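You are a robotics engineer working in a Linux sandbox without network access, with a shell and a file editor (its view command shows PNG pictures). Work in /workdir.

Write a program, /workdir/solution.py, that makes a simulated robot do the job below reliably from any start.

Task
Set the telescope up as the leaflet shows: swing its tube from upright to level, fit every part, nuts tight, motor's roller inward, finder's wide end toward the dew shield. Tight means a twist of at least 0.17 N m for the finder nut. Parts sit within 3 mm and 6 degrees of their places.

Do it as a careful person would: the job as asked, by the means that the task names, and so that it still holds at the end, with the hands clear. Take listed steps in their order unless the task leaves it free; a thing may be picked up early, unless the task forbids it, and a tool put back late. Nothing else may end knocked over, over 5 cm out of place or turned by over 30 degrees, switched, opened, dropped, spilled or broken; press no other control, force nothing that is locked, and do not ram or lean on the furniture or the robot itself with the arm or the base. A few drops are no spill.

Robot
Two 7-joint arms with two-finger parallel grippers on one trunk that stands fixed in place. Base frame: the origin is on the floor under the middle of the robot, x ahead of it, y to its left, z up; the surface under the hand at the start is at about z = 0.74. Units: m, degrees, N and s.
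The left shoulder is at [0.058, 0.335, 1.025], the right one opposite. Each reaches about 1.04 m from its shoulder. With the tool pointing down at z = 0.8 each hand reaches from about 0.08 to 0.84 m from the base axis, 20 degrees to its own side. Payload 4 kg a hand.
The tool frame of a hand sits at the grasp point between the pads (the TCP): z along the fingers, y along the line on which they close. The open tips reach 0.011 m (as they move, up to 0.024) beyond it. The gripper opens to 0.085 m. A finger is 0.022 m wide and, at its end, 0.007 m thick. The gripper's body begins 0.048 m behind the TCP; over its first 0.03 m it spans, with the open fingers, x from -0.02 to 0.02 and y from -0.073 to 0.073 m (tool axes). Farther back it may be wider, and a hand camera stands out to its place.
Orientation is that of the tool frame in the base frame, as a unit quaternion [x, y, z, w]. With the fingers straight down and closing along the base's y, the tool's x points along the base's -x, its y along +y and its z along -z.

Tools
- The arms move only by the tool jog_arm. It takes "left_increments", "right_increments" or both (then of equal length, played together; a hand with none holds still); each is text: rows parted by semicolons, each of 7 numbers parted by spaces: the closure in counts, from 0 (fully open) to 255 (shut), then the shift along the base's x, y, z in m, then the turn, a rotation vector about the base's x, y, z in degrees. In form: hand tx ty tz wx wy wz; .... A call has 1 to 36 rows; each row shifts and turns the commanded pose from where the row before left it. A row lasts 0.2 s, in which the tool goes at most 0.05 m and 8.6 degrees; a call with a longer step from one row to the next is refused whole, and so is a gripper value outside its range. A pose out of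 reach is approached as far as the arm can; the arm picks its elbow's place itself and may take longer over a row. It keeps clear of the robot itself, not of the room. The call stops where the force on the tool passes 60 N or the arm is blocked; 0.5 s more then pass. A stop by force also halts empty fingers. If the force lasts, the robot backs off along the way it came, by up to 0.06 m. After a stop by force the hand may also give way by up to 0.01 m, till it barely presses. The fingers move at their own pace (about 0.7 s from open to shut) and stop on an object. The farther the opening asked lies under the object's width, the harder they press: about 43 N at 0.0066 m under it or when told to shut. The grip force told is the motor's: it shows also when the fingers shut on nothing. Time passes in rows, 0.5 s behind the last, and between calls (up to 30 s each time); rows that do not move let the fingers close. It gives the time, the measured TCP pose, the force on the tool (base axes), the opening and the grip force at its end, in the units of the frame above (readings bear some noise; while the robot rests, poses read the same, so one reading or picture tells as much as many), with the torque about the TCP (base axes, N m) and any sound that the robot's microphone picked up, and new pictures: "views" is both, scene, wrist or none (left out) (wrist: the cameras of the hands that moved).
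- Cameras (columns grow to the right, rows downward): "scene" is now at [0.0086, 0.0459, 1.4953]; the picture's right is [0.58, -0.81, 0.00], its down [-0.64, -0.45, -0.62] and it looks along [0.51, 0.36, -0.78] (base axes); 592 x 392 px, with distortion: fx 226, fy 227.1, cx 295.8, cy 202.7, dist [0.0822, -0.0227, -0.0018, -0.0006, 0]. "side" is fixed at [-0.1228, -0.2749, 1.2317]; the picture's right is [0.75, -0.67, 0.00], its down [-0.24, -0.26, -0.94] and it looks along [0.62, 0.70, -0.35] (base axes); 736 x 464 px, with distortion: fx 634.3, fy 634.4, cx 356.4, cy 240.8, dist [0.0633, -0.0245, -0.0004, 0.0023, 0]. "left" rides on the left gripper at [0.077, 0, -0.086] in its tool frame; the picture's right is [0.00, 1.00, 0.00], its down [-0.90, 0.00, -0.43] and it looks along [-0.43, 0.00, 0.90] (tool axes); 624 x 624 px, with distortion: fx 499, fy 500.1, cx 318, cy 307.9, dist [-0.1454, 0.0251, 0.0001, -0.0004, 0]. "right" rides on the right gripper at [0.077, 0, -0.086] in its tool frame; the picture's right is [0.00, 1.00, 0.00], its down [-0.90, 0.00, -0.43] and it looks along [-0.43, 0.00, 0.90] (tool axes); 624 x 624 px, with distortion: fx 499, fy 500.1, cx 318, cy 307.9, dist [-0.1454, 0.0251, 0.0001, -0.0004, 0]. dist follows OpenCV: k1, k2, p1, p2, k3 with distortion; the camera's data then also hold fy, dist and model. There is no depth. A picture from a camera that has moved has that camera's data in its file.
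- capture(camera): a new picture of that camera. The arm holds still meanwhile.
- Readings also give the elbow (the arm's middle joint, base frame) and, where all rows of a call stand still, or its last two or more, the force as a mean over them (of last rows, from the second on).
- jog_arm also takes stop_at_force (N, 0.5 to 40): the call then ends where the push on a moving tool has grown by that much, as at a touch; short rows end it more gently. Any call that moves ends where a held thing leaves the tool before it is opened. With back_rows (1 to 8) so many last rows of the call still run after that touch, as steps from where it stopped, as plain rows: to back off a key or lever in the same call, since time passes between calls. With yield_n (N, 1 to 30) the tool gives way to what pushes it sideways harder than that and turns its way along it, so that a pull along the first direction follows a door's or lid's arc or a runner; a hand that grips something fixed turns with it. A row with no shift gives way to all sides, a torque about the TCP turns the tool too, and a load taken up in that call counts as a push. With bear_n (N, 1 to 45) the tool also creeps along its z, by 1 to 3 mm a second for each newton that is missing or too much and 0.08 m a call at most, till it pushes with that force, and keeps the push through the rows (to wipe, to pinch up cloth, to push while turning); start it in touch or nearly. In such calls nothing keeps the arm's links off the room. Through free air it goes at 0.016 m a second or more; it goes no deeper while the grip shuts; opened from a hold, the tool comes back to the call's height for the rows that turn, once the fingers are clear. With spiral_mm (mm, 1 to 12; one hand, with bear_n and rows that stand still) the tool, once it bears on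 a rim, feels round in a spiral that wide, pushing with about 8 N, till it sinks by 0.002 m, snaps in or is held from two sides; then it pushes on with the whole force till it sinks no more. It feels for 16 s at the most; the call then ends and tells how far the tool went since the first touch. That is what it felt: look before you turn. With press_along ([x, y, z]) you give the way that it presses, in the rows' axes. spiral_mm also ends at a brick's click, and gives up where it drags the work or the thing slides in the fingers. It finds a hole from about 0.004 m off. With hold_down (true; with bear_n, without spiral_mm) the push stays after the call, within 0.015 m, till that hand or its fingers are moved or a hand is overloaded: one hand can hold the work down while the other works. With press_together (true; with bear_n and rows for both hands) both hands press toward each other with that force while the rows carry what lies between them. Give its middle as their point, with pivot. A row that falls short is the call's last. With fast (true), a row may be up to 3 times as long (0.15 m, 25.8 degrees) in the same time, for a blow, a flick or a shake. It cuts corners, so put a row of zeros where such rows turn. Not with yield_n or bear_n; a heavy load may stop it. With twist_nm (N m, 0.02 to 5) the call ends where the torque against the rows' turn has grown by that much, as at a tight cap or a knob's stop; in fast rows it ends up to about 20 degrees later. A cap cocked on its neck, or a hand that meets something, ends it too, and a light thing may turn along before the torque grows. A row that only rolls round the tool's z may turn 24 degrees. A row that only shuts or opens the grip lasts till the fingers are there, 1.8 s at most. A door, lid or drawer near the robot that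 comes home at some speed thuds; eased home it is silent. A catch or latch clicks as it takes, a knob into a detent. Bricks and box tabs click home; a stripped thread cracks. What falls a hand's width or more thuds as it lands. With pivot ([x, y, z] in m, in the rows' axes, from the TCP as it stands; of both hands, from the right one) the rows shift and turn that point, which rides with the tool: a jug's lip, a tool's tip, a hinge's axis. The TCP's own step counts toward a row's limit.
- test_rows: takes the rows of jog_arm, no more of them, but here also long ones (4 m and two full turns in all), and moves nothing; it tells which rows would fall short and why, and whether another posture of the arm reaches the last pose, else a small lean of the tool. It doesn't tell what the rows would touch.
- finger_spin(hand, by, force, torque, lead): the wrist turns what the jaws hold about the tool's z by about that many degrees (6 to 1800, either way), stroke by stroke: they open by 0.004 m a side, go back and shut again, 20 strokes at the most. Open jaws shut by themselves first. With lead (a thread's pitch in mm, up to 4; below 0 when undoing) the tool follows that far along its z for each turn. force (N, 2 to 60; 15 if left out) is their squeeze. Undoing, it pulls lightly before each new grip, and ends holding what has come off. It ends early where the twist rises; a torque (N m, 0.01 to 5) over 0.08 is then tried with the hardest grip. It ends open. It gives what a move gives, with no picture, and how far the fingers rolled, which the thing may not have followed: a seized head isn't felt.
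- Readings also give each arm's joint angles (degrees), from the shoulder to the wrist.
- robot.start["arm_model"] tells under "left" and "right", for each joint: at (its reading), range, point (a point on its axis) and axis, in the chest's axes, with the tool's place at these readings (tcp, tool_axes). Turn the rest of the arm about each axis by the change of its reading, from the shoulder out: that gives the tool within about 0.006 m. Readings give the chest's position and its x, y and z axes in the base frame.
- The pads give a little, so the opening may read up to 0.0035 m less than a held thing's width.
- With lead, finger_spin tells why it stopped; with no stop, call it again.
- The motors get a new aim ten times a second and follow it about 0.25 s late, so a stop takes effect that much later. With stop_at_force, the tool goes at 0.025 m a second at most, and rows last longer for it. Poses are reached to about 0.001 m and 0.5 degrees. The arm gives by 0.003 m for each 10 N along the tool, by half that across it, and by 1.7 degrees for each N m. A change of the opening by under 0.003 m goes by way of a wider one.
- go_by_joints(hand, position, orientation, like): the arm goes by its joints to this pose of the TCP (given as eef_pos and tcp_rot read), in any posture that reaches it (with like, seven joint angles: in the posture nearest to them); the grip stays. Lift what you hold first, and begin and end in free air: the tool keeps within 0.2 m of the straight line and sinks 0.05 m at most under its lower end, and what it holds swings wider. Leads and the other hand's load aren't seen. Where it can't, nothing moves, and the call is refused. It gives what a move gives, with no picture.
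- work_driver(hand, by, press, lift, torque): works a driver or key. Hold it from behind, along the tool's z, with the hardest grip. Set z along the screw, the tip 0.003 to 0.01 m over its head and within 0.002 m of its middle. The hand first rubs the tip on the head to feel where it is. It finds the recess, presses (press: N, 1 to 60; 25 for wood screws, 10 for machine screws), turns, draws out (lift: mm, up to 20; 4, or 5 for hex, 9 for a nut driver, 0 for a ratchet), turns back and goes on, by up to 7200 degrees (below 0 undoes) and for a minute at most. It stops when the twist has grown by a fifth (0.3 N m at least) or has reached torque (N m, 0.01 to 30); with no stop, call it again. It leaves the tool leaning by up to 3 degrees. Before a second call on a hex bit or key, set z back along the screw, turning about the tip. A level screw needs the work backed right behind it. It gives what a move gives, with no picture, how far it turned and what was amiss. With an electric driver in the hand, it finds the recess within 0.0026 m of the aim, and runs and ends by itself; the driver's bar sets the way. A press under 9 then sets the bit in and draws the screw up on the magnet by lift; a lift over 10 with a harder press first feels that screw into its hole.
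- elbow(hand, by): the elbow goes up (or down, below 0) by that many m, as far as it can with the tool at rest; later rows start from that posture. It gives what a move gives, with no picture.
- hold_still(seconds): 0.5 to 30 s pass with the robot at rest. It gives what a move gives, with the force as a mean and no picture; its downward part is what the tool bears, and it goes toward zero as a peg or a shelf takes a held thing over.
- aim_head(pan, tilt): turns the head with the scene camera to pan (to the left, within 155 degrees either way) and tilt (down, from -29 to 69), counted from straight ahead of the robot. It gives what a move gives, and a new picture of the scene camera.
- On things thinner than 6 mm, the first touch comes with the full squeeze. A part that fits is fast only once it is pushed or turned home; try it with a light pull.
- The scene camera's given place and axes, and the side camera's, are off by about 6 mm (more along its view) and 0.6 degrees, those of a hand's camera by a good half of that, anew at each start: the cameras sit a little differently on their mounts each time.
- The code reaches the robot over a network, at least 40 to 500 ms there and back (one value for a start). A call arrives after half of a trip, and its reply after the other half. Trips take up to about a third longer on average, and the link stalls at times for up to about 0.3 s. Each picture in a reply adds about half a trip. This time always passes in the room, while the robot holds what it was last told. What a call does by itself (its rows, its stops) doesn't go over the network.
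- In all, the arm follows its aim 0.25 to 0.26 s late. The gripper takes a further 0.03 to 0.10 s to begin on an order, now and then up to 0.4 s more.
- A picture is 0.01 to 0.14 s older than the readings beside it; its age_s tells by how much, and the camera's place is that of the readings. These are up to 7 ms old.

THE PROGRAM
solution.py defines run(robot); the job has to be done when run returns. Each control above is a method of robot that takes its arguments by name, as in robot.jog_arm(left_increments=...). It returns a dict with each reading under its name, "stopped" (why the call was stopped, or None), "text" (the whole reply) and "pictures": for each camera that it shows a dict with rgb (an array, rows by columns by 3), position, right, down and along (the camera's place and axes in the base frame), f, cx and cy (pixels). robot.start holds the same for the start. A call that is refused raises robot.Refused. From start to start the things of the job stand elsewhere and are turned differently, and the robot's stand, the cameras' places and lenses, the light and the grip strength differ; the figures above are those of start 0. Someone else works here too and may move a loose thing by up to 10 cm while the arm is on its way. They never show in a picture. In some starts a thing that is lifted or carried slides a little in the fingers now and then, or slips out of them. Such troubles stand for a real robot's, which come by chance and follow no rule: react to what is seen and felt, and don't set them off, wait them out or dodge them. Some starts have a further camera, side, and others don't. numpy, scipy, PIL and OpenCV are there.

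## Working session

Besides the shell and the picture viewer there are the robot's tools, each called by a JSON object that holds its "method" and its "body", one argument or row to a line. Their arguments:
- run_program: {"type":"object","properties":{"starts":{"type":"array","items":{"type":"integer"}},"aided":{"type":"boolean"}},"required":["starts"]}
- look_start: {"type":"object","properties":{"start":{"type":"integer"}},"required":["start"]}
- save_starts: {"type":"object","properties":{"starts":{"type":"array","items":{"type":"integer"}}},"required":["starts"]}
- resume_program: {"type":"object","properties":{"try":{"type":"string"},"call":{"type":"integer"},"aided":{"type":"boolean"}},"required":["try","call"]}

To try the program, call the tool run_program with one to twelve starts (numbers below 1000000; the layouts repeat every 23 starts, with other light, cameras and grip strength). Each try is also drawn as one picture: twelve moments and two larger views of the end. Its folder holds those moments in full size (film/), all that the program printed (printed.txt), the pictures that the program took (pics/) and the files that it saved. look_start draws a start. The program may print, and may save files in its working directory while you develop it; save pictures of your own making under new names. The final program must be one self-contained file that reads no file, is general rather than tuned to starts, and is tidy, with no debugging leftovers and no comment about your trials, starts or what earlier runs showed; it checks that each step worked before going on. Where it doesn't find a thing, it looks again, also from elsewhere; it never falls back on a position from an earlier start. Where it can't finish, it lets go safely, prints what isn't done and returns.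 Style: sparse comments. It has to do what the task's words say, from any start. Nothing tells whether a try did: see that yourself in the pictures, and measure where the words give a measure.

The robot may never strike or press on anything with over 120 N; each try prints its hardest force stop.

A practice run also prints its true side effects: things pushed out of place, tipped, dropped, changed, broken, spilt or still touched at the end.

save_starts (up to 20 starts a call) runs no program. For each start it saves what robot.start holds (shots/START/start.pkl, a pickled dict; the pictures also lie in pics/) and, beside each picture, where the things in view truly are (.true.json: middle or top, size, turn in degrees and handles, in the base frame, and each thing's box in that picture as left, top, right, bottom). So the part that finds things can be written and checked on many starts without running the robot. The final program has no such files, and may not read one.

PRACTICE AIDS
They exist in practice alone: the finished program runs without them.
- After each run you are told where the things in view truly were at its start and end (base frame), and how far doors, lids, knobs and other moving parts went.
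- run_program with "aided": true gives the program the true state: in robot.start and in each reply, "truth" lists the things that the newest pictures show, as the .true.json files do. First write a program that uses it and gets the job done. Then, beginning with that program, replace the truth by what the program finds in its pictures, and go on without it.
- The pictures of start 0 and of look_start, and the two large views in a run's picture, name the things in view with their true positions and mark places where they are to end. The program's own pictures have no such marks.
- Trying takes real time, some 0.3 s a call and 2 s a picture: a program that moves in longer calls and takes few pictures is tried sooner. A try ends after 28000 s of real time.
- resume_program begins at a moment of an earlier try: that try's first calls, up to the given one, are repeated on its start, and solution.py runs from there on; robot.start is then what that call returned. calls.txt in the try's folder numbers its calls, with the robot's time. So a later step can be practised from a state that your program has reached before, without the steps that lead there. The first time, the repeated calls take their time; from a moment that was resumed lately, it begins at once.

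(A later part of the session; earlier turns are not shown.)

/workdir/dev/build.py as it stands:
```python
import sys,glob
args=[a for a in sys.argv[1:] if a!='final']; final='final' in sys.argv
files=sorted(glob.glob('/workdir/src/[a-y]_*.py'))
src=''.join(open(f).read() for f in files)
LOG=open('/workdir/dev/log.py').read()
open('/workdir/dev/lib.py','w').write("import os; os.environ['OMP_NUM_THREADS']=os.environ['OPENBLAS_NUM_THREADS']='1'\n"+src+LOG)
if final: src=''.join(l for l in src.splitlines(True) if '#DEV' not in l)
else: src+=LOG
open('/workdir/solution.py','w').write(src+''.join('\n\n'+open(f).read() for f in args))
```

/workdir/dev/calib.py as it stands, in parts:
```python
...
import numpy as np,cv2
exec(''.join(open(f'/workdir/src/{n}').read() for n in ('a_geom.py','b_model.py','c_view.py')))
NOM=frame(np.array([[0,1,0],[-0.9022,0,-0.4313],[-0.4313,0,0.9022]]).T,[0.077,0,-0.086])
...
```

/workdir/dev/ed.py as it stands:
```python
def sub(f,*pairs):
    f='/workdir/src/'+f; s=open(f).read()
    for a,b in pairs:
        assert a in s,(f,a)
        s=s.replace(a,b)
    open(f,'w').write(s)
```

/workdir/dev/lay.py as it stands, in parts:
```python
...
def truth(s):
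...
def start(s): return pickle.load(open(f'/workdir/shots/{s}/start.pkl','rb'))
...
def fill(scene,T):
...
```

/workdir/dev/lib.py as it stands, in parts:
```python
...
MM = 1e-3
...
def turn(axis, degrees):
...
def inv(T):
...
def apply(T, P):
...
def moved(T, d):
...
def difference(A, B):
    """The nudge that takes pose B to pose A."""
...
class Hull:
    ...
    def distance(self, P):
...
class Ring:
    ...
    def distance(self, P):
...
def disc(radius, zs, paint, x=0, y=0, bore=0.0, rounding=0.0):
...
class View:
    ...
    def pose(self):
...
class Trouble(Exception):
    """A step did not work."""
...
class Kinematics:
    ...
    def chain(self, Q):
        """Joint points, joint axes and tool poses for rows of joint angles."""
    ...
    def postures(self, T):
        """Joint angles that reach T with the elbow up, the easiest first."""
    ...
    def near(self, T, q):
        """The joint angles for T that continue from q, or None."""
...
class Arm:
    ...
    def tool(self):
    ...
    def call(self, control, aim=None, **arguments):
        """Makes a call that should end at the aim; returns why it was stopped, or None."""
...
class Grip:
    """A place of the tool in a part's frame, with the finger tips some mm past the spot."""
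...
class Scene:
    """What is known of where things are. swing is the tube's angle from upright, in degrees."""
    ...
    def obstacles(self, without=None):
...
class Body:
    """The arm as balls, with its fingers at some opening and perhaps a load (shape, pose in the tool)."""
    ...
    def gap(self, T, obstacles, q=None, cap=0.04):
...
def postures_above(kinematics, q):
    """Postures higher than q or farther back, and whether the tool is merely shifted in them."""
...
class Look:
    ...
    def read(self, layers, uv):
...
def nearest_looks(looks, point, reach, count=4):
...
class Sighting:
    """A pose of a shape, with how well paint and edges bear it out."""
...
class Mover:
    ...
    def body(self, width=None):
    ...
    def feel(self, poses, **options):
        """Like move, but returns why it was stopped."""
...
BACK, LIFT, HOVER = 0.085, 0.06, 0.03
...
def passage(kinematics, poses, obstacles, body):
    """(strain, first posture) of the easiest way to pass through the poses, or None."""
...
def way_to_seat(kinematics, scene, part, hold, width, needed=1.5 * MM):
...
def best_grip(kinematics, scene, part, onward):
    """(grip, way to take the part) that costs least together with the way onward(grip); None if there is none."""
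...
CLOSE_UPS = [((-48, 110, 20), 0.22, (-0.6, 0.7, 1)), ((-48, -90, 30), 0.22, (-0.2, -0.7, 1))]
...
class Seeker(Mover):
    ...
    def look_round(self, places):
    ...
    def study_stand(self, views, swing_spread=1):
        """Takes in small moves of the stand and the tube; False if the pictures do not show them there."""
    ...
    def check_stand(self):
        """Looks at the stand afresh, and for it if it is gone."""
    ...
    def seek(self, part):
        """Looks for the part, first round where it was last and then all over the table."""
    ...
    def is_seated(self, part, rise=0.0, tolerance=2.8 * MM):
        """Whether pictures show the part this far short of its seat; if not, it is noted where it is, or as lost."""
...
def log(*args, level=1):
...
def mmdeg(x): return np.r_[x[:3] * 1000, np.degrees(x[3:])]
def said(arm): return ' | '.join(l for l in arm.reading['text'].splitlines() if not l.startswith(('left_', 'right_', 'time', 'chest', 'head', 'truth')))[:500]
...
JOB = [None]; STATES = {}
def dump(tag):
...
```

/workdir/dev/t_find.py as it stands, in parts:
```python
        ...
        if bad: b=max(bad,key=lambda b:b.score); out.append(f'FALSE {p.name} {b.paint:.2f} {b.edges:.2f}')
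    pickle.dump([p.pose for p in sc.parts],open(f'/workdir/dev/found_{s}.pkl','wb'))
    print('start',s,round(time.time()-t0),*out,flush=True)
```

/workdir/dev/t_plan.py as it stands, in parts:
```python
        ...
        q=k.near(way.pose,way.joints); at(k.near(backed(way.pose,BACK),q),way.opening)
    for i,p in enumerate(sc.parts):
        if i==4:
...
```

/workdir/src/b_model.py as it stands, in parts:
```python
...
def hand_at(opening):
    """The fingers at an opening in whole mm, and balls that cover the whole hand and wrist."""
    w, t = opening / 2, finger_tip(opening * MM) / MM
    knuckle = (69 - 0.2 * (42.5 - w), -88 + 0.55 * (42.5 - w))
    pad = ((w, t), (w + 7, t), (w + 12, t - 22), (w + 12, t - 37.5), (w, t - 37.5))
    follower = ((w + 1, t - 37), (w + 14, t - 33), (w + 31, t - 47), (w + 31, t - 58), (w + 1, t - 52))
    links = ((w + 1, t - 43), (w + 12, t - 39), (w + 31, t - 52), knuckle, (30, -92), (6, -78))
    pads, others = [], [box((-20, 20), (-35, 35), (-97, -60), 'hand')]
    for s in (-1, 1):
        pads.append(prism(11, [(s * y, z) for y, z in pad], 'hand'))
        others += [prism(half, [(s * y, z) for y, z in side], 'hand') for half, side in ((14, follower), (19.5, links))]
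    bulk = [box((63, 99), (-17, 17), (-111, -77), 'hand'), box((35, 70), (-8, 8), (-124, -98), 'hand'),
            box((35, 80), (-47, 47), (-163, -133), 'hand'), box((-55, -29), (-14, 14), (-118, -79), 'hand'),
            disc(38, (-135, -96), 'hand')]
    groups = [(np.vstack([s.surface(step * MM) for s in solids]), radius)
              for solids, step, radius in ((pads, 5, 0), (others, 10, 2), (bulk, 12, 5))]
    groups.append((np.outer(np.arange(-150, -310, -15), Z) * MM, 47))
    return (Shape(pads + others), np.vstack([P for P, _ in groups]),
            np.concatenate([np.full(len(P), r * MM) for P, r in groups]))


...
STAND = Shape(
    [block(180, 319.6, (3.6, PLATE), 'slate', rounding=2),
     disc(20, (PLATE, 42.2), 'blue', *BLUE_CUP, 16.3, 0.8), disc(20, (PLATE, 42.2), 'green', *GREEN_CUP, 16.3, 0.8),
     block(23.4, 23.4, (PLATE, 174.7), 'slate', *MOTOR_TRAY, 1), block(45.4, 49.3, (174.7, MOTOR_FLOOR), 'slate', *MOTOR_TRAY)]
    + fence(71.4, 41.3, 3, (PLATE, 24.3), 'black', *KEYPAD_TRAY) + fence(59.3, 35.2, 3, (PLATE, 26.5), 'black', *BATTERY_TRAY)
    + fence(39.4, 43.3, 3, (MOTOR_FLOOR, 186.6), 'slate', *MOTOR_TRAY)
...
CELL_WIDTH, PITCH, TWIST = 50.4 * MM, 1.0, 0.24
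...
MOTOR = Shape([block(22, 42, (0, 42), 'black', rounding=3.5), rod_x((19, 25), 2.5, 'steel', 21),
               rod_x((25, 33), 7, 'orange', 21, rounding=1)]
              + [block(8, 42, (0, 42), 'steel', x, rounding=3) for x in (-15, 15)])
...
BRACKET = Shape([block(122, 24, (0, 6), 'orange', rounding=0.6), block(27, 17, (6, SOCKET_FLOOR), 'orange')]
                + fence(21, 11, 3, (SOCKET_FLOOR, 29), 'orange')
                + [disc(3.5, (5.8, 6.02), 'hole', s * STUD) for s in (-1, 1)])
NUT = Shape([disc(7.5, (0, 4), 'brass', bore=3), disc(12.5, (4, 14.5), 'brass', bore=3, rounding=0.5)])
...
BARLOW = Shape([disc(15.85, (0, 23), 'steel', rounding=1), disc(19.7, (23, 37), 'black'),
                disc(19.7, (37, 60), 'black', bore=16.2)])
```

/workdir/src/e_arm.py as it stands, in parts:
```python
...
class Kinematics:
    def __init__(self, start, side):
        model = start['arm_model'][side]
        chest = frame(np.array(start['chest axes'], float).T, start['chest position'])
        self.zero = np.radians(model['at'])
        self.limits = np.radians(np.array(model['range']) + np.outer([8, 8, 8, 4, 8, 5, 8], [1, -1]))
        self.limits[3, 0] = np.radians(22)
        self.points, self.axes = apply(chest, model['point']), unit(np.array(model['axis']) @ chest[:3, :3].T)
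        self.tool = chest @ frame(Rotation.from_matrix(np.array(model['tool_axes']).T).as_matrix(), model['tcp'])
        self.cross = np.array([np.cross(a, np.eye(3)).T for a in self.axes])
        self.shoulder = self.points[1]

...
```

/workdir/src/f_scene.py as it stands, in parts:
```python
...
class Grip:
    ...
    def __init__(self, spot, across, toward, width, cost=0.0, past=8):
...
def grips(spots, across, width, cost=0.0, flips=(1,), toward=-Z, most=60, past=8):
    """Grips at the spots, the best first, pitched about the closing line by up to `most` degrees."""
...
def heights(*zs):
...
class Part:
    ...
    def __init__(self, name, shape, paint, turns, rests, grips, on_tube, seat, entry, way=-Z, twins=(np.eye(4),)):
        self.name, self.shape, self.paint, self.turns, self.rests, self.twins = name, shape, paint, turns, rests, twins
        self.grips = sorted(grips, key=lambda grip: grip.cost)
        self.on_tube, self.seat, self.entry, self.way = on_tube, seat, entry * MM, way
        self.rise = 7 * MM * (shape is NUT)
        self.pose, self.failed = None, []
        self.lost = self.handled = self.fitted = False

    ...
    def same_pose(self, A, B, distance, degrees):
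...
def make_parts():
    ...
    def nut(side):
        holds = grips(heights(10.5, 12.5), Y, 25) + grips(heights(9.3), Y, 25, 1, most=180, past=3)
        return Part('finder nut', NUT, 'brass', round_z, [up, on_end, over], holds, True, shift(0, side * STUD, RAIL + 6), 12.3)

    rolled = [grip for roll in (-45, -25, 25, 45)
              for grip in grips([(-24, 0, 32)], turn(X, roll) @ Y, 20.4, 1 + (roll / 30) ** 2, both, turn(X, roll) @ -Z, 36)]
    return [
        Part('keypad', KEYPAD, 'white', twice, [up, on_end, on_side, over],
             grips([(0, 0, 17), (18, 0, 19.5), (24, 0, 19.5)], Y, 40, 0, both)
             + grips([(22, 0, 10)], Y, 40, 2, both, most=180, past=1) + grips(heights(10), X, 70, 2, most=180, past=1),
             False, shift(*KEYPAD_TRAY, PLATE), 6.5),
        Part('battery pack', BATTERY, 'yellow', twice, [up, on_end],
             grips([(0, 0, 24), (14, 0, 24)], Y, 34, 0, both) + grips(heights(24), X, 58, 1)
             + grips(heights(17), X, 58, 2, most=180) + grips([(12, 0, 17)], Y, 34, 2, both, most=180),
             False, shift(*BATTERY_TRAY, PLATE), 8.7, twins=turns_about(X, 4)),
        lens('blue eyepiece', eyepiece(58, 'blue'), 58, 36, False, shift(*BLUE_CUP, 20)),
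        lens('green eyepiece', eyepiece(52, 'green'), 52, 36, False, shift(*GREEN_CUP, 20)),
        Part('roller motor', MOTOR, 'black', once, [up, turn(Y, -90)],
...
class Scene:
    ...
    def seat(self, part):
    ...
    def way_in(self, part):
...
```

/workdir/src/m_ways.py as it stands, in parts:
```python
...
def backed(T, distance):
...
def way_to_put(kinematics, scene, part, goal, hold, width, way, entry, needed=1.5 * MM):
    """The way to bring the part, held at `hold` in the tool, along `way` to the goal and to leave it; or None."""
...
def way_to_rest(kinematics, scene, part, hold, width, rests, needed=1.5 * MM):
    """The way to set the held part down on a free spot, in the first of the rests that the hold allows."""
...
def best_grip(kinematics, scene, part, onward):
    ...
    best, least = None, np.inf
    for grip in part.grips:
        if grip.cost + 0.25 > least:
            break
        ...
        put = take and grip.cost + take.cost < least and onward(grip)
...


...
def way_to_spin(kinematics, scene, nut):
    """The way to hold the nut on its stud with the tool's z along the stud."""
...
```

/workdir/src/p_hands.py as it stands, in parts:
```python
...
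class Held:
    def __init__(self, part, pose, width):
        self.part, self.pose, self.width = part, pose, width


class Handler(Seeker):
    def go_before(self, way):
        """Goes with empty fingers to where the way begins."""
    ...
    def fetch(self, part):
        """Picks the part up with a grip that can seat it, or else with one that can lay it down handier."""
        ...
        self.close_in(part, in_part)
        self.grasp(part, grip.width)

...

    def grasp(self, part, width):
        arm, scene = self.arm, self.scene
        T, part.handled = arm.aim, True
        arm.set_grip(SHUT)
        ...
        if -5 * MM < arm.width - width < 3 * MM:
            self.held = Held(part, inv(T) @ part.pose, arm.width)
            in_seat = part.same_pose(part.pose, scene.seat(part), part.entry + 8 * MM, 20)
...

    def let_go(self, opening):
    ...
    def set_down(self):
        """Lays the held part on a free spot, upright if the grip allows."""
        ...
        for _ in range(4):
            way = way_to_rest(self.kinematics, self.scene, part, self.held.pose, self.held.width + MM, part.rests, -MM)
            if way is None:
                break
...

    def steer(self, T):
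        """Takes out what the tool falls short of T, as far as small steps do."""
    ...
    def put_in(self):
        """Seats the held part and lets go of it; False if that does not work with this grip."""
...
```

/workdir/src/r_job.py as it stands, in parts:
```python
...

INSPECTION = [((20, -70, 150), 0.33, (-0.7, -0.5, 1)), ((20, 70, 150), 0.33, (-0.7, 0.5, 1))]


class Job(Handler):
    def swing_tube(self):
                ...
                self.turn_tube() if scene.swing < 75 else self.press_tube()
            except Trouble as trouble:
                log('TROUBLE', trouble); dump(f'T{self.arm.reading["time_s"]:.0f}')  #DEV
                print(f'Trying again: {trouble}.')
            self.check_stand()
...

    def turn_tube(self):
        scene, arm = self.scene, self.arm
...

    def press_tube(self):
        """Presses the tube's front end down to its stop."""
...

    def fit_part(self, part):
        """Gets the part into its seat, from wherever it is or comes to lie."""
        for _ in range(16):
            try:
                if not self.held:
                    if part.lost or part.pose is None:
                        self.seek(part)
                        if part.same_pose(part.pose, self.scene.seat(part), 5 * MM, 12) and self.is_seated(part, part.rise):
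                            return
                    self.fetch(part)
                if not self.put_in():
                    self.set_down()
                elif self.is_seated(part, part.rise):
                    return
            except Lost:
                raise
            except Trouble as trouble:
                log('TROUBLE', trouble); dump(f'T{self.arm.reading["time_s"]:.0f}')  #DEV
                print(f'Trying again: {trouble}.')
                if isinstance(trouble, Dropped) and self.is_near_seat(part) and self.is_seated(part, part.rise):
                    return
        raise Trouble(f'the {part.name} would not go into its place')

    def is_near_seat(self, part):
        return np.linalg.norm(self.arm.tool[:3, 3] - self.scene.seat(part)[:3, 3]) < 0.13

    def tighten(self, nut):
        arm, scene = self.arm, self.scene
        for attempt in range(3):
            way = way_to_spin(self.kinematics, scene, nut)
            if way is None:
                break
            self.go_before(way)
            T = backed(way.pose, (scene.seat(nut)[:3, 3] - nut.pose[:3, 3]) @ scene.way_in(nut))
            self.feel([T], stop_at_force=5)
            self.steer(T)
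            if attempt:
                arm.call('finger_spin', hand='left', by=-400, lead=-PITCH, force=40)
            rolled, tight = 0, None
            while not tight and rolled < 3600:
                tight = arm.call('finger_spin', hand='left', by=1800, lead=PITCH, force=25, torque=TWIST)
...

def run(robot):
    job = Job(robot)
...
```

```bash
cd /workdir && cat > /tmp/e.py <<'E'
import sys; sys.path.insert(0,'/workdir/dev')
from ed import sub
s=open('/workdir/src/r_job.py').read()
def between(s,a,b,new):
    i=s.index(a); j=s.index(b,i) if b else len(s)
    return s[:i]+new+s[j:]
s=between(s,'class Job(Handler):','    def turn_tube','''def insist(step, tries, complaint):
    """Repeats the step until it reports that it worked."""
    for _ in range(tries):
        try:
            if step():
                return
        except Lost:
            raise
        except Trouble as trouble:
            log('TROUBLE', trouble); dump(f'T{JOB[0].arm.reading["time_s"]:.0f}')  #DEV
            print(f'Trying again: {trouble}.')
    raise Trouble(complaint)


class Job(Handler):
    def swing_tube(self):
        """Swings the tube to level; whether pictures show it so."""
        try:
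            self.turn_tube() if self.scene.swing < 75 else self.press_tube()
        finally:
            self.check_stand()
        return self.scene.swing > LEVEL

''')
s=s.replace("INSPECTION = [","LEVEL = 88.5\nINSPECTION = [")
s=between(s,'    def fit_part(','def run(robot)','''    def fit_part(self, part):
        """Brings the part toward its seat from wherever it is; whether pictures show it there."""
        scene = self.scene
        try:
            if not self.held:
                if part.lost or part.pose is None:
                    self.seek(part)
                    if part.same_pose(part.pose, scene.seat(part), 5 * MM, 12) and self.is_seated(part, part.rise):
                        return True
                self.fetch(part)
            self.held.tries += 1
            if self.held.tries > 2 or not self.put_in():
                self.held.grip.cost += 0.7
                self.set_down()
                return False
        except Dropped:
            if np.linalg.norm(self.arm.tool[:3, 3] - scene.seat(part)[:3, 3]) > 0.13:
                raise
        return self.is_seated(part, part.rise)

    def tighten(self, nut):
        """Runs the nut down its stud until the fingers slip on it; whether pictures show it down."""
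        arm, scene = self.arm, self.scene
        way = way_to_spin(self.kinematics, scene, nut)
        if way is None:
            raise Trouble('a finder nut is out of reach')
        self.go_before(way)
        T = backed(way.pose, (scene.seat(nut)[:3, 3] - nut.pose[:3, 3]) @ scene.way_in(nut))
        self.feel([T], stop_at_force=5)
        self.steer(T)
        if nut.spun:
            arm.call('finger_spin', hand='left', by=-400, lead=-PITCH, force=40)
        rolled, tight, nut.spun = 0, None, True
        while not tight and rolled < 3600:
            tight = arm.call('finger_spin', hand='left', by=1800, lead=PITCH, force=25, torque=TWIST)
            rolled += max(100, float(arm.reading.get('fingers rolled', 0)))
            log('  spin', mmdeg(difference(arm.tool, way.pose))[:3], said(arm))  #DEV
        arm.call('finger_spin', hand='left', by=150, lead=PITCH, force=60, torque=TWIST)
        log('  last spin', mmdeg(difference(arm.tool, way.pose))[:3], said(arm))  #DEV
        self.let_go(way.opening)
        return self.is_seated(nut, 0, 1.6 * MM)

    def inspect(self):
        """Looks the telescope over; parts that are not in their seats are no longer taken as fitted."""
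        scene, views = self.scene, self.look_round(INSPECTION + CLOSE_UPS)
        if not self.study_stand(views, 5):
            self.check_stand()
        upper = None
        for part in reversed(scene.parts):
            if part.shape is BRACKET or part.shape is BARLOW and upper.fitted:
                continue
            looks = nearest_looks(scene.looks(views, part), apply(part.pose, part.shape.points).max(0) * Z + part.middle * [1, 1, 0], 0.004)
            found = looks and Sighting(looks, part.shape, part.pose, 3)
            log('inspect', part.name, len(looks), *((found.paint, found.edges) if found else ()))  #DEV
            part.fitted, upper = bool(found and found.likely) or self.is_seated(part), part

    def assemble(self):
        scene = self.scene
        for _ in range(3):
            for part in scene.parts:
                if (part.on_tube or part.shape is MOTOR) and scene.swing < LEVEL:
                    insist(self.swing_tube, 5, 'the tube is not level')
                if not part.fitted:
                    insist(lambda: self.fit_part(part), 16, f'the {part.name} would not go into its place')
                    if part.shape is NUT:
                        insist(lambda: self.tighten(part), 4, 'a finder nut is not tight')
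                    part.fitted = True
                    log(part.name, 'fitted', level=1)  #DEV
            self.inspect()
            if not self.undone():
                return

    def undone(self):
        return ['tube to level'] * int(self.scene.swing < LEVEL) + [part.name for part in self.scene.parts if not part.fitted]

    def empty_hand(self):
        try:
            self.set_down()
        except Trouble:
            if self.held:
                self.feel([moved(self.arm.aim, -0.4 * Z)], stop_at_force=4)
                self.let_go(self.held.width + 0.010)

    def stand_clear(self):
        """Empties the hand and takes it away from the telescope."""
        try:
            if self.held:
                self.empty_hand()
            if self.scene.stand is not None:
                self.look_round([((-120, 0, 0), 0.58, (-0.3, 0, 1))])
        except Trouble as trouble:
            print(f'Could not move clear: {trouble}.')


''')
s=s.replace('''    except Trouble as trouble:
        print(f'Stopped: {trouble}.')
''','''    except Exception as trouble:
        import traceback; log('STOPPED', traceback.format_exc(), level=0 if not isinstance(trouble, Trouble) else 1); dump('END')  #DEV
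        print(f'Stopped: {trouble}.')
''')
open('/workdir/src/r_job.py','w').write(s)
sub('f_scene.py',("self.lost = self.handled = self.fitted = False","self.lost = self.handled = self.spun = self.fitted = False"),
 ("        self.grips = sorted(grips, key=lambda grip: grip.cost)\n        self.on_tube, self.seat, self.entry, self.way = on_tube, seat, entry * MM, way",
  "        self.grips, self.on_tube, self.seat, self.entry, self.way = grips, on_tube, seat, entry * MM, way"))
sub('m_ways.py',("for grip in part.grips:","for grip in sorted(part.grips, key=lambda grip: grip.cost):"))
sub('p_hands.py',
("""    def __init__(self, part, pose, width):
        self.part, self.pose, self.width = part, pose, width
""","""    def __init__(self, part, pose, width, grip=None):
        self.part, self.pose, self.width, self.grip, self.tries = part, pose, width, grip, 0
"""),
("self.grasp(part, grip.width)","self.grasp(part, grip)"),
("""    def grasp(self, part, width):
        arm, scene = self.arm, self.scene
""","""    def grasp(self, part, grip):
        arm, scene, width = self.arm, self.scene, grip.width
"""),
("Held(part, inv(T) @ part.pose, arm.width)","Held(part, inv(T) @ part.pose, arm.width, grip)"),
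("""            way = way_to_rest(self.kinematics, self.scene, part, self.held.pose, self.held.width + MM, part.rests, -MM)
""","""            hold = self.held.pose, self.held.width + MM
            way = (way_to_rest(self.kinematics, self.scene, part, *hold, part.rests, -MM)
                   or way_to_put(self.kinematics, self.scene, part, part.pose, *hold, -Z, 0, -MM))
"""))
E
python3 /tmp/e.py
```

```text
(no output)
```

```bash
cd /workdir; cat /tmp/p1 /tmp/p2; grep -c insist src/r_job.py
```

```text
0 kek:fragile3(0.9,[ -20.   27.    0.  118.  -10.   24. -151.]) fin:R 78s
1 kek:fragile3(1.0,[ -20.   27.    0.  118.  -10.   24. -151.]) ble:R fin:R 66s
2 kek:fragile2(2.9,[ -17.   18.    0.  137.  -15.   14. -149.]) 77s
3 kek:noroute-put kek:fragile6(3.1,[-49.  29. -57. 137.  64.  27. 119.]) ble:R 83s
4 kek:fragile4(2.9,[ -17.   18.    0.  137.  -15.   14. -149.]) 80s
5 kek:fragile2(1.1,[ -30.   25.    0.  122.  -16.   23. -136.]) 71s
6 kek:fragile3(1.1,[ -42.   24.    0.  124.  -20.   24. -120.]) rom:R 68s
7 kek:fragile2(0.8,[ -52.   31.    0.  111.  -18.   32. -113.]) 70s
8 kek:fragile2(1.7,[ -14.   22.    0.  129.  -10.   17. -157.]) fin:R 69s
9 kek:fragile2(1.7,[ -14.   22.    0.  129.  -10.   17. -157.]) 65s
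10 kek:noroute-put kek:fragile4(3.1,[-49.  29. -57. 137.  64.  27. 120.]) fin:R 57s
11 kek:R 66s
12 kek:fragile3(2.3,[ -27.   19.    0.  134.  -19.   16. -135.]) 78s
13 kek:noroute-put kek:fragile6(3.1,[-49.  29. -57. 137.  64.  27. 119.]) 81s
14 ble:R 64s
15 kek:fragile3(2.3,[ -27.   19.    0.  134.  -19.   16. -135.]) 78s
16 kek:fragile4(1.1,[ -30.   25.    0.  122.  -16.   23. -136.]) 73s
17 kek:R fin:R fis:R 66s
18 kek:noroute-put kek:fragile3(0.8,[ -33.   31.    0.  110.  -13.   29. -136.]) ree:fragile2(0.4,[-36.  42.   0.  31.  -1.  95.   6.]) 75s
19 kek:fragile2(1.5,[  17.   27.   29.  123.  -35.   25. -142.]) gre:R fin:R 57s
20 kek:noroute-put kek:fragile4(3.1,[-49.  29. -57. 138.  64.  27. 120.]) 78s
21 kek:fragile2(1.7,[ -14.   22.    0.  129.  -10.   17. -157.]) 68s
22 kek:fragile2(1.1,[ -30.   25.    0.  122.  -16.   23. -136.]) rom:R 61s
4
```

```bash
cd /workdir && python3 dev/build.py && cat > /tmp/d.py <<'E'
import sys,time; sys.path.insert(0,'/workdir/dev')
from lay import *
np.set_printoptions(precision=3,suppress=True,linewidth=200)
for s in (16,3):
  k=Kinematics(start(s),'left'); sc=Scene(); fill(sc,truth(s)); p=sc.parts[0]; obs=sc.obstacles(p)
  for x in (0,18,24,28):
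   for pitch in (6,12,18,24,36):
    for flip in (1,-1):
      g=Grip((-x,0,19.5),flip*Y,turn(Y,-pitch)@-Z,40); T=sc.seat(p)@g.pose; w=g.width
      if T[0,0]>0 : continue
      before=moved(T,Z*(p.entry+HOVER)); shut, body = Body(k, w), Body(k, w + 0.010)
      stops = [(shut, T), (body, T), (body, backed(T, 0.03)), (body, backed(T, BACK)),(shut, before)]
      def who(b,P):
        Q=apply(inv(sc.stand)@P,b.points); D=np.array([so.distance(Q)-b.radii for so in STAND.solids]); i,j=np.unravel_index(D.argmin(),D.shape)
        return f'{b.gap(P,obs)*1000:.1f}(s{i},{(b.points[j]*1000).round().astype(int)})'
      ps=k.postures(before)
      if s==16: print(x,pitch,T[:3,2].round(2),*[who(b,P) for b,P in stops])
      else: print(x,pitch,[np.degrees(q).round() for q in ps[:2]],bool(passage(k,[before,T,backed(T,BACK)],obs,body)))
E
python3 /tmp/d.py
```

```text
0 6 [ 0.1   0.   -0.99] -13.4(s3,[-20  59 -78]) -13.2(s4,[   0    0 -150]) -12.5(s3,[-20  60 -49]) -7.5(s3,[-20  56 -31]) -11.6(s3,[-20  59 -58])
0 12 [ 0.21  0.   -0.98] -10.3(s4,[   0    0 -150]) -12.4(s4,[   0    0 -150]) -7.4(s3,[-20  56 -31]) -3.3(s13,[-20  36 -48]) -10.3(s3,[-20  56 -47])
0 18 [ 0.31  0.   -0.95] -7.2(s4,[   0    0 -150]) -8.5(s4,[   0    0 -150]) -0.2(s3,[-20  51 -28]) 6.8(s4,[-20  56 -31]) -7.2(s3,[-20  53 -35])
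0 24 [ 0.41  0.   -0.91] -4.1(s3,[-20  50 -29]) -4.6(s3,[-20  51 -28]) 4.9(s3,[-20  42 -21]) 17.1(s4,[-20  26 -22]) -4.1(s3,[-20  50 -29])
0 36 [ 0.59  0.   -0.81] 0.1(s7,[ 11 -24  22]) 0.3(s8,[11 25 21]) 11.6(s3,[-11  35   7]) 35.3(s3,[-11  25  21]) 4.2(s3,[-20  46 -26])
18 6 [ 0.1   0.   -0.99] -13.2(s4,[   0    0 -150]) -13.2(s4,[   0    0 -150]) -2.1(s13,[   0    0 -150]) -2.1(s4,[-20  57 -37]) -3.6(s13,[-15  35 -96])
18 12 [ 0.21  0.   -0.98] -7.8(s4,[   0    0 -150]) -7.8(s4,[   0    0 -150]) 4.0(s13,[   0    0 -150]) 10.4(s4,[-20  24 -28]) 0.8(s13,[-26  28 -96])
18 18 [ 0.31  0.   -0.95] 2.0(s7,[ 11 -20  22]) 3.4(s7,[ 11 -25  21]) 14.1(s4,[-33  18 -96]) 20.8(s4,[-20  37 -18]) 7.9(s3,[-20  37 -20])
18 24 [ 0.41  0.   -0.91] 1.2(s7,[ 11 -20  22]) 2.6(s7,[ 11 -25  21]) 14.8(s4,[-55  14 -79]) 33.0(s13,[-48  14 -79]) 10.1(s3,[-20  37 -20])
18 36 [ 0.59  0.   -0.81] 0.1(s7,[ 11 -24  22]) 1.3(s8,[11 25 21]) 20.9(s3,[-11  32  21]) 40.0(s3,[-11  25  21]) 15.3(s4,[-55  14 -79])
24 6 [ 0.1   0.   -0.99] -13.2(s4,[   0    0 -150]) -13.2(s4,[   0    0 -150]) 0.8(s13,[   0    0 -150]) 3.4(s4,[-20  36 -33]) -0.5(s4,[-20  35 -85])
24 12 [ 0.21  0.   -0.98] 2.9(s4,[   0    0 -150]) -1.8(s4,[   0    0 -150]) 10.0(s4,[   0    0 -150]) 14.8(s4,[-20  32 -20]) 3.8(s13,[   0    0 -150])
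24 18 [ 0.31  0.   -0.95] 2.0(s7,[ 11 -20  22]) 3.4(s5,[ 11 -25  21]) 14.8(s4,[-55  14 -79]) 26.8(s4,[-20  37 -18]) 12.0(s4,[-33  18 -96])
24 24 [ 0.41  0.   -0.91] 1.2(s7,[ 11 -20  22]) 2.6(s7,[ 11 -25  21]) 14.8(s4,[-55  14 -79]) 39.0(s13,[-55  14 -79]) 14.8(s4,[-55  14 -79])
24 36 [ 0.59  0.   -0.81] 0.1(s7,[ 11 -24  22]) 1.3(s8,[11 25 21]) 25.6(s5,[ 11 -25  21]) 40.0(s4,[-11  35   7]) 16.6(s4,[-55  14 -79])
28 6 [ 0.1   0.   -0.99] -13.2(s4,[   0    0 -150]) -13.2(s4,[   0    0 -150]) 0.8(s13,[   0    0 -150]) 6.9(s4,[-20  51 -28]) 0.8(s13,[-26  28 -96])
28 12 [ 0.21  0.   -0.98] 2.9(s4,[   0    0 -150]) 4.4(s4,[   0    0 -150]) 10.7(s4,[   0    0 -150]) 18.4(s4,[-20  37 -18]) 7.8(s13,[   0    0 -150])
28 18 [ 0.31  0.   -0.95] 2.0(s5,[ 11 -20  22]) 3.4(s5,[ 11 -25  21]) 14.8(s4,[-55  14 -79]) 30.8(s13,[-42  14 -79]) 14.8(s4,[-33  18 -96])
28 24 [ 0.41  0.   -0.91] 1.2(s5,[ 11 -20  22]) 2.6(s5,[ 11 -25  21]) 14.8(s4,[-55  14 -79]) 40.0(s13,[-55  14 -79]) 14.8(s4,[-55  14 -79])
28 36 [ 0.59  0.   -0.81] 0.1(s7,[ 11 -24  22]) 1.3(s8,[11 25 21]) 25.6(s5,[ 11 -25  21]) 40.0(s4,[-11 -25   8]) 17.8(s3,[-11  29  14])
0 6 [array([  18.,   22.,   29.,  130.,  -26.,   27., -148.]), array([-27.,  24., -29., 128.,  26.,  27., 158.])] True
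0 12 [array([-28.,  22., -29., 134.,  36.,  17., 149.]), array([  18.,   20.,   29.,  136.,  -39.,   18., -135.])] True
0 18 [array([-49.,  30., -57., 140.,  84.,  25., 101.]), array([  -6.,   18.,    0.,  141.,  -31.,    4., -143.])] False
0 24 [] False
0 36 [] False
18 6 [array([  18.,   21.,   29.,  133.,  -26.,   25., -148.]), array([-28.,  23., -29., 131.,  26.,  25., 159.])] True
18 12 [array([-29.,  20., -29., 137.,  36.,  16., 149.]), array([  17.,   19.,   29.,  139.,  -40.,   17., -133.])] True
18 18 [] False
18 24 [] False
18 36 [] False
24 6 [array([  18.,   20.,   29.,  134.,  -26.,   25., -148.]), array([-28.,  22., -29., 132.,  25.,  24., 159.])] True
24 12 [array([-29.,  20., -29., 138.,  36.,  15., 148.]), array([  17.,   18.,   29.,  140.,  -41.,   16., -132.])] True
24 18 [] False
24 24 [] False
24 36 [] False
28 6 [array([  18.,   20.,   29.,  134.,  -26.,   24., -148.]), array([-28.,  22., -29., 133.,  25.,  24., 159.])] True
28 12 [array([-29.,  20., -29., 139.,  37.,  15., 148.]), array([  17.,   18.,   29.,  140.,  -41.,   16., -132.])] True
28 18 [] False
28 24 [] False
28 36 [] False
```

```bash
cd /workdir && sed -n 1,150p src/a_geom.py
```

```text
"""Assembles the telescope in the leaflet's order with the left arm and its hand camera."""
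import functools
import itertools

import cv2
import numpy as np
from scipy.sparse.csgraph import dijkstra
from scipy.spatial import ConvexHull, cKDTree
from scipy.spatial.transform import Rotation

MM = 1e-3
X, Y, Z = np.eye(3)


# ---------------------------------------------------------------- geometry

def unit(v):
    v = np.asarray(v, float)
    return v / (np.linalg.norm(v, axis=-1, keepdims=True) + 1e-12)


def turn(axis, degrees):
    return Rotation.from_rotvec(unit(axis) * np.radians(degrees)).as_matrix()


def rotvec(R):
    return Rotation.from_matrix(R[:3, :3]).as_rotvec()


def angle_between(a, b):
    return np.degrees(np.arccos(np.clip(unit(a) @ unit(b), -1, 1)))


def align(a, b):
    """The least rotation that takes direction a to direction b."""
    axis = np.cross(unit(a), unit(b))
    if np.linalg.norm(axis) < 1e-9:
        axis = np.cross(a, X if abs(unit(a)[0]) < 0.9 else Y)
    return turn(axis, angle_between(a, b))


def frame(R=None, p=(0, 0, 0)):
    T = np.eye(4)
    if R is not None:
        T[:3, :3] = R
    T[:3, 3] = p
    return T


def shift(x, y, z):
    return frame(None, np.array([x, y, z]) * MM)


def inv(T):
    return frame(T[:3, :3].T, -T[:3, :3].T @ T[:3, 3])


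def apply(T, P):
    return np.asarray(P) @ T[:3, :3].T + T[:3, 3]


def moved(T, d):
    return frame(T[:3, :3], T[:3, 3] + d)


def nudged(T, x):
    """T shifted by x[:3] and turned about its own origin by the rotation vector x[3:]."""
    return frame(Rotation.from_rotvec(x[3:]).as_matrix() @ T[:3, :3], T[:3, 3] + x[:3])


def difference(A, B):
    """The nudge that takes pose B to pose A."""
    return np.r_[A[:3, 3] - B[:3, 3], rotvec(A[:3, :3] @ B[:3, :3].T)]


def close(A, B, distance, degrees):
    gap = difference(A, B)
    return np.linalg.norm(gap[:3]) < distance and np.degrees(np.linalg.norm(gap[3:])) < degrees


class Hull:
    """A convex solid, given by its corners in mm."""

    def __init__(self, corners, paint, rounding=0.0):
        self.corners = np.array(corners, float) * MM
        self.paint, self.rounding = paint, rounding * MM
        planes = ConvexHull(self.corners).equations
        planes = planes[~np.tril(np.abs(planes[:, None] - planes).max(2) < 1e-6, -1).any(1)]
        self.normals, self.offsets = planes[:, :3], -planes[:, 3]
        on = np.abs(self.corners @ self.normals.T - self.offsets) < 1e-7
        self.lines = [(*self.corners[[i, j]], *self.normals[on[i] & on[j]][:2])
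                      for i, j in itertools.combinations(range(len(on)), 2) if (on[i] & on[j]).sum() >= 2]
        self.middle = self.corners.mean(0)
        self.reach = np.linalg.norm(self.corners - self.middle, axis=1).max()

    def distance(self, P):
        return (P @ self.normals.T - self.offsets).max(-1)

    def cast(self, eye, rays):
        slope = rays @ self.normals.T
        t = (self.offsets - self.normals @ eye) / np.where(np.abs(slope) < 1e-9, 1e-9, slope)
        entries = np.where(slope <= -1e-9, t, -np.inf)
        near, far = entries.max(1), np.where(slope > -1e-9, t, np.inf).min(1)
        return np.where((near < far) & (near > 0), near, np.inf), self.normals[entries.argmax(1)]

    def edges(self, eye, step):
        return np.vstack([line_samples(step, *line) for line in self.lines])

    def surface(self, step):
        spans = [np.linspace(a, b, 2 + int((b - a) / step / 1.5))
                 for a, b in zip(self.corners.min(0), self.corners.max(0))]
        grid = np.stack(np.meshgrid(*spans), -1).reshape(-1, 3)
        skin = grid[np.abs(self.distance(grid) + step / 2) <= step / 2 + 1e-9]
        return np.vstack([self.corners, self.edges(None, step)[:, 0], skin])


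class Ring:
    """A cylinder with an optional bore between two points, in mm."""

    def __init__(self, a, b, radius, paint, bore=0.0, rounding=0.0):
        a, b = np.array(a, float) * MM, np.array(b, float) * MM
        self.paint, self.radius, self.bore, self.rounding = paint, radius * MM, bore * MM, rounding * MM
        self.middle, self.half = (a + b) / 2, np.linalg.norm(b - a) / 2
        self.axes = align(Z, b - a)
        self.reach = np.hypot(self.half, self.radius)

    def distance(self, P):
        Q = (P - self.middle) @ self.axes
        r, z = np.hypot(Q[..., 0], Q[..., 1]) - self.radius, np.abs(Q[..., 2]) - self.half
        return np.hypot(np.maximum(r, 0), np.maximum(z, 0)) + np.minimum(np.maximum(r, z), 0)

    def cast(self, eye, rays):
        o, d = (eye - self.middle) @ self.axes, rays @ self.axes
        a, b = d[:, 0] ** 2 + d[:, 1] ** 2 + 1e-12, d[:, :2] @ o[:2]

        def span(radius):
            root = b * b - a * (o[:2] @ o[:2] - radius ** 2)
            half = np.sqrt(np.maximum(root, 0))
            return np.where(root > 0, (-b - half) / a, np.inf), (-b + half) / a

        dz = np.where(np.abs(d[:, 2]) < 1e-9, 1e-9, d[:, 2])
        low, high = (-self.half - o[2]) / dz, (self.half - o[2]) / dz
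        wall_in, wall_out = span(self.radius)
        cap = np.minimum(low, high)
        t, far = np.maximum(cap, wall_in), np.minimum(np.maximum(low, high), wall_out)
        side = np.where(wall_in > cap, 1.0, 0.0)
        if self.bore:
            bore_in, bore_out = span(self.bore)
            inside = (bore_in < t) & (t < bore_out)
            t, side = np.where(inside, bore_out, t), np.where(inside, -1.0, side)
```

```bash
cd /workdir && cat > /tmp/e.py <<'E'
import sys; sys.path.insert(0,'/workdir/dev')
from ed import sub
sub('b_model.py',("""            disc(38, (-135, -96), 'hand')]""","""            disc(38, (-135, -96), 'hand'), disc(42, (-310, -142), 'hand')]"""),
("""    groups.append((np.outer(np.arange(-150, -310, -15), Z) * MM, 47))
""",""))
E
python3 /tmp/e.py; python3 dev/build.py; sed -i 's/for x in (0,18,24,28)/for x in (18,24,28)/; s/(6,12,18,24,36)/(6,9,12,15,18)/' /tmp/d.py; python3 /tmp/d.py; python3 - <<'E'
import sys; sys.path.insert(0,'/workdir/dev')
from lay import *
print(len(hand_at(40)[1]), start(0)['arm_model']['left']['range'])
print([np.round(Kinematics(start(s),'left').shoulder,3).tolist() for s in (0,3,10,13,20)])
E
```

```text
18 6 [ 0.1   0.   -0.99] -1.1(s3,[-20  46 -26]) -1.0(s3,[-20  51 -28]) -2.1(s13,[-20  35 -97]) -2.1(s4,[-20  57 -37]) -3.6(s13,[-15  35 -96])
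18 9 [ 0.16  0.   -0.99] 0.8(s4,[ -26   28 -125]) 0.8(s4,[ -26   28 -125]) 0.8(s4,[-26  28 -96]) 4.2(s4,[-20  56 -31]) -1.2(s4,[-20  35 -85])
18 12 [ 0.21  0.   -0.98] 2.9(s4,[ -26   28 -115]) 3.0(s4,[ -26   28 -115]) 4.0(s4,[-26  28 -96]) 10.4(s4,[-20  24 -28]) 0.8(s13,[-26  28 -96])
18 15 [ 0.26  0.   -0.97] 2.4(s7,[ 11 -20  22]) 3.9(s7,[ 11 -25  21]) 10.7(s4,[ -33   18 -106]) 15.1(s4,[-20  32 -20]) 3.7(s4,[-26  28 -96])
18 18 [ 0.31  0.   -0.95] 2.0(s7,[ 11 -20  22]) 3.4(s7,[ 11 -25  21]) 14.1(s4,[-33  18 -96]) 20.8(s4,[-20  37 -18]) 7.9(s3,[-20  37 -20])
24 6 [ 0.1   0.   -0.99] 0.8(s4,[ -26   28 -125]) 0.8(s4,[ -26   28 -125]) 0.8(s4,[-26  28 -96]) 3.4(s4,[-20  36 -33]) -0.5(s4,[-20  35 -85])
24 9 [ 0.16  0.   -0.99] 0.9(s4,[ -26   28 -115]) 0.9(s4,[ -26   28 -115]) 2.6(s4,[-26  28 -96]) 9.6(s4,[-20  24 -28]) 0.8(s13,[-26  28 -96])
24 12 [ 0.21  0.   -0.98] 2.9(s5,[ 11 -20  22]) 4.4(s5,[ 11 -25  21]) 10.0(s4,[-26  28 -96]) 14.8(s4,[-20  32 -20]) 3.8(s4,[-26  28 -96])
24 15 [ 0.26  0.   -0.97] 2.4(s7,[ 11 -20  22]) 3.9(s5,[ 11 -25  21]) 10.7(s4,[-33  18 -96]) 20.6(s4,[-20  37 -18]) 9.7(s4,[-26  28 -96])
24 18 [ 0.31  0.   -0.95] 2.0(s7,[ 11 -20  22]) 3.4(s5,[ 11 -25  21]) 14.8(s4,[-55  14 -79]) 26.8(s4,[-20  37 -18]) 12.0(s4,[-33  18 -96])
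28 6 [ 0.1   0.   -0.99] 0.8(s4,[ -26   28 -125]) 0.8(s4,[ -26   28 -125]) 0.8(s4,[-26  28 -96]) 6.9(s4,[-20  51 -28]) 0.8(s13,[-26  28 -96])
28 9 [ 0.16  0.   -0.99] 3.4(s5,[ 11 -20  22]) 4.9(s5,[ 11 -25  21]) 6.6(s4,[-26  28 -96]) 12.8(s4,[-20  26 -22]) 1.9(s13,[-26  28 -96])
28 12 [ 0.21  0.   -0.98] 2.9(s5,[ 11 -20  22]) 4.4(s5,[ 11 -25  21]) 10.7(s4,[ -33   18 -106]) 18.4(s4,[-20  37 -18]) 7.8(s4,[-26  28 -96])
28 15 [ 0.26  0.   -0.97] 2.4(s5,[ 11 -20  22]) 3.9(s5,[ 11 -25  21]) 14.1(s4,[-33  18 -96]) 24.6(s4,[-20  37 -18]) 10.7(s4,[-33  18 -96])
28 18 [ 0.31  0.   -0.95] 2.0(s5,[ 11 -20  22]) 3.4(s5,[ 11 -25  21]) 14.8(s4,[-55  14 -79]) 30.8(s13,[-42  14 -79]) 14.8(s4,[-33  18 -96])
18 6 [array([  18.,   21.,   29.,  133.,  -26.,   25., -148.]), array([-28.,  23., -29., 131.,  26.,  25., 159.])] True
18 9 [array([-28.,  21., -29., 134.,  29.,  20., 155.]), array([  18.,   20.,   29.,  136.,  -31.,   21., -142.])] True
18 12 [array([-29.,  20., -29., 137.,  36.,  16., 149.]), array([  17.,   19.,   29.,  139.,  -40.,   17., -133.])] True
18 15 [array([-49.,  29., -57., 139.,  74.,  25., 110.]), array([-29.,  20., -29., 140.,  50.,  11., 135.])] False
18 18 [] False
24 6 [array([  18.,   20.,   29.,  134.,  -26.,   25., -148.]), array([-28.,  22., -29., 132.,  25.,  24., 159.])] True
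24 9 [array([-28.,  21., -29., 135.,  29.,  20., 155.]), array([  18.,   19.,   29.,  137.,  -31.,   20., -142.])] True
24 12 [array([-29.,  20., -29., 138.,  36.,  15., 148.]), array([  17.,   18.,   29.,  140.,  -41.,   16., -132.])] True
24 15 [array([-50.,  28., -57., 140.,  74.,  25., 109.]), array([ -50.,   28.,  -57.,  140., -106.,  -25.,  -71.])] False
24 18 [] False
28 6 [array([  18.,   20.,   29.,  134.,  -26.,   24., -148.]), array([-28.,  22., -29., 133.,  25.,  24., 159.])] True
28 9 [array([-29.,  20., -29., 136.,  29.,  19., 155.]), array([  18.,   19.,   29.,  137.,  -31.,   20., -142.])] True
28 12 [array([-29.,  20., -29., 139.,  37.,  15., 148.]), array([  17.,   18.,   29.,  140.,  -41.,   16., -132.])] True
28 15 [] False
28 18 [] False
1448 [[-175.0, 175.0], [-126.0, 126.0], [-175.0, 175.0], [2.0, 145.0], [-175.0, 175.0], [-117.0, 117.0], [-175.0, 175.0]]
[[0.058, 0.335, 1.025], [0.06, 0.336, 1.025], [0.059, 0.335, 1.025], [0.06, 0.335, 1.025], [0.06, 0.335, 1.025]]
```

```bash
cd /workdir && cat > /tmp/e.py <<'E'
import sys; sys.path.insert(0,'/workdir/dev')
from ed import sub
sub('f_scene.py',("""             grips([(0, 0, 17), (18, 0, 19.5), (24, 0, 19.5)], Y, 40, 0, both)
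""","""             [Grip((x, 0, 19.5), flip * Y, turn(Y, pitch) @ -Z, 40, 0.2 * rank) for flip in both
              for rank, (x, pitch) in enumerate(((24, 18), (26, 15), (28, 12), (28, 9)))]
             + grips([(0, 0, 17), (24, 0, 19.5)], Y, 40, 1, both)
"""),
("grips([(22, 0, 10)], Y, 40, 2, both, most=180, past=1) + grips(heights(10), X, 70, 2, most=180, past=1)","grips([(22, 0, 10)], Y, 40, 3, both, most=180, past=1) + grips(heights(10), X, 70, 3, most=180, past=1)"))
sub('e_arm.py',("[8, 8, 8, 4, 8, 5, 8]","[8, 8, 8, 3, 8, 5, 8]"))
s=open('/workdir/dev/t_plan.py').read()
s=s.replace("    for i,p in enumerate(sc.parts):","    for i,p in enumerate(sc.parts[:int(os.environ.get('N',13))]):").replace("import sys,time","import sys,time,os")
open('/workdir/dev/t_plan.py','w').write(s)
E
python3 /tmp/e.py; python3 dev/build.py; cd dev; export N=1 OMP_NUM_THREADS=1 OPENBLAS_NUM_THREADS=1; (python3 t_plan.py 0 1 2 3 4 5 6 7 8 9 10 11 > /tmp/p1 2>&1 & python3 t_plan.py 12 13 14 15 16 17 18 19 20 21 22 > /tmp/p2 2>&1; wait); cat /tmp/p1 /tmp/p2
```

```text
0 2s
1 4s
2 6s
3 11s
4 kek:fragile1(2.2,[ -16.   18.    0.  135.   -8.   18. -157.]) 4s
5 2s
6 2s
7 2s
8 5s
9 4s
10 kek:noroute-put 4s
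11 2s
12 4s
13 kek:noroute-put kek:fragile1(3.1,[-49.  29. -57. 138.  64.  27. 119.]) 10s
14 2s
15 2s
16 kek:fragile1(0.9,[ -29.   26.    0.  120.  -10.   26. -142.]) 2s
17 kek:R 2s
18 kek:noroute-put 4s
19 7s
20 kek:fragile1(2.8,[  18.   19.   29.  137.  -31.   20. -142.]) 14s
21 3s
22 2s
```

```bash
cd /workdir && cat > /tmp/d.py <<'E'
import sys,time; sys.path.insert(0,'/workdir/dev')
from lay import *
np.set_printoptions(precision=3,suppress=True,linewidth=200)
class R: pass
for s in (10,13,18):
    r=R(); r.start=start(s); job=Job(r); k=job.kinematics; sc=job.scene; fill(sc,truth(s)); p=sc.parts[0]
    g,take=best_grip(k,sc,p,lambda g: way_to_seat(k,sc,p,inv(g.pose),g.width))
    q0=k.near(moved(take.pose,LIFT*Z),take.joints); job.arm.reading.update({'left_joint angles':np.degrees(q0),'left_width':g.width}); job.held=Held(p,inv(g.pose),g.width)
    put=way_to_seat(k,sc,p,inv(g.pose),g.width); body=job.body(); obs=sc.obstacles(p)
    print(s,g.cost,take.cost,put.cost,np.degrees(q0).round(),np.degrees(put.joints).round(),take.pose[:3,3])
    for end,q in enumerate((q0,put.joints)):
      T=k.chain(q[None])[2][0]; print(' gap',body.gap(T,obs,q),[(i,round(body.gap(T,[o],q),3)) for i,o in enumerate(obs) if body.gap(T,[o],q)<0.03])
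      for pp,sh in postures_above(k,q):
        T=k.chain(pp[None])[2][0]
        if end==(s!=18) and (sh or s==18): print('  ',end,sh,np.degrees(pp).round(),T[:3,3],[(i,round(body.gap(T,[o],pp),3)) for i,o in enumerate(obs) if body.gap(T,[o],pp)<0.03])
E
python3 /tmp/d.py
```

```text
10 0.6000000000000001 0.10656184953434314 2.761210902730136 [ 1. 48.  0. 73.  7. 65. 46.] [  18.   19.   29.  137.  -31.   20. -142.] [0.612 0.358 0.779]
 gap 0.02367860183223898 [(0, np.float64(0.024))]
 gap 0.0018607369858961763 [(0, np.float64(0.002)), (1, np.float64(0.019))]
   1 True [  20.    8.   29.  132.  -10.   32. -164.] [0.372 0.354 0.897] [(0, np.float64(0.0)), (1, np.float64(0.019))]
   1 True [  20.    5.   29.  133.   -7.   34. -167.] [0.361 0.354 0.906] [(0, np.float64(0.01)), (1, np.float64(0.017))]
13 0.4 1.3987756217556204 3.0783851036362138 [-11.  16.   0. 138.  21.  32.  49.] [-49.  29. -57. 138.  64.  27. 119.] [0.276 0.431 0.783]
 gap 0.017609723228467104 [(0, np.float64(0.018))]
 gap 0.007798293766964286 [(0, np.float64(0.008)), (1, np.float64(0.024))]
   1 True [-56.  14. -57. 133.  23.  30. 161.] [0.371 0.354 0.897] [(0, np.float64(0.001)), (1, np.float64(0.021))]
18 0.2 0.7601956818159803 0.8903858011958461 [ -35.   63.    0.   43.  -14.   68. -112.] [ -34.   30.    0.  113.  -20.   25. -129.] [0.687 0.678 0.774]
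 gap 0.017463125187982792 [(2, np.float64(0.017))]
   0 True [ -35.   60.    0.   38.  -14.   76. -115.] [0.687 0.678 0.894] [(2, np.float64(0.028))]
   0 True [ -35.   60.    0.   23.  -13.   90. -118.] [0.687 0.678 0.974] []
   0 True [ -36.   58.    0.   40.  -14.   75. -113.] [0.671 0.686 0.902] []
   0 True [ -38.   55.    0.   34.  -14.   85. -114.] [0.655 0.695 0.969] []
   0 True [ -36.   42.    0.   68.  -15.   64. -110.] [0.599 0.63  0.934] [(0, np.float64(0.005)), (1, np.float64(-0.007))]
   0 True [ -36.   36.    0.   61.  -14.   77. -114.] [0.581 0.62  1.034] [(1, np.float64(-0.003))]
   0 True [ -40.   47.    0.   66.  -16.   63. -105.] [0.587 0.678 0.894] [(0, np.float64(0.004)), (1, np.float64(0.022))]
   0 True [ -40.   47.    0.   50.  -14.   77. -109.] [0.605 0.695 0.969] [(1, np.float64(0.023))]
   0 False [ -35.   54.    0.   43.  -14.   77. -112.] [0.668 0.661 0.935] [(1, np.float64(0.017))]
   0 False [ -35.   45.    0.   52.  -14.   77. -112.] [0.635 0.638 0.983] [(0, np.float64(0.025)), (1, np.float64(-0.001))]
   0 False [ -35.   45.    0.   37.  -14.   91. -112.] [0.634 0.634 1.061] [(1, np.float64(0.004))]
   0 False [ -35.   34.    0.   60.  -14.   79. -112.] [0.583 0.601 1.052] [(1, np.float64(-0.013))]
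   0 False [ -35.   34.    0.   43.  -14.   97. -112.] [0.575 0.594 1.146] [(1, np.float64(0.005))]
   0 False [ -35.   20.    0.   69.  -14.   85. -112.] [0.507 0.546 1.131] [(1, np.float64(0.011))]
   0 False [ -35.   20.    0.   49.  -14.  105. -112.] [0.485 0.534 1.238] []
   0 False [ -35.    5.    0.   72.  -14.   97. -112.] [0.415 0.482 1.216] []
 gap 0.01119978353412723 [(0, np.float64(0.011)), (1, np.float64(0.028))]
```

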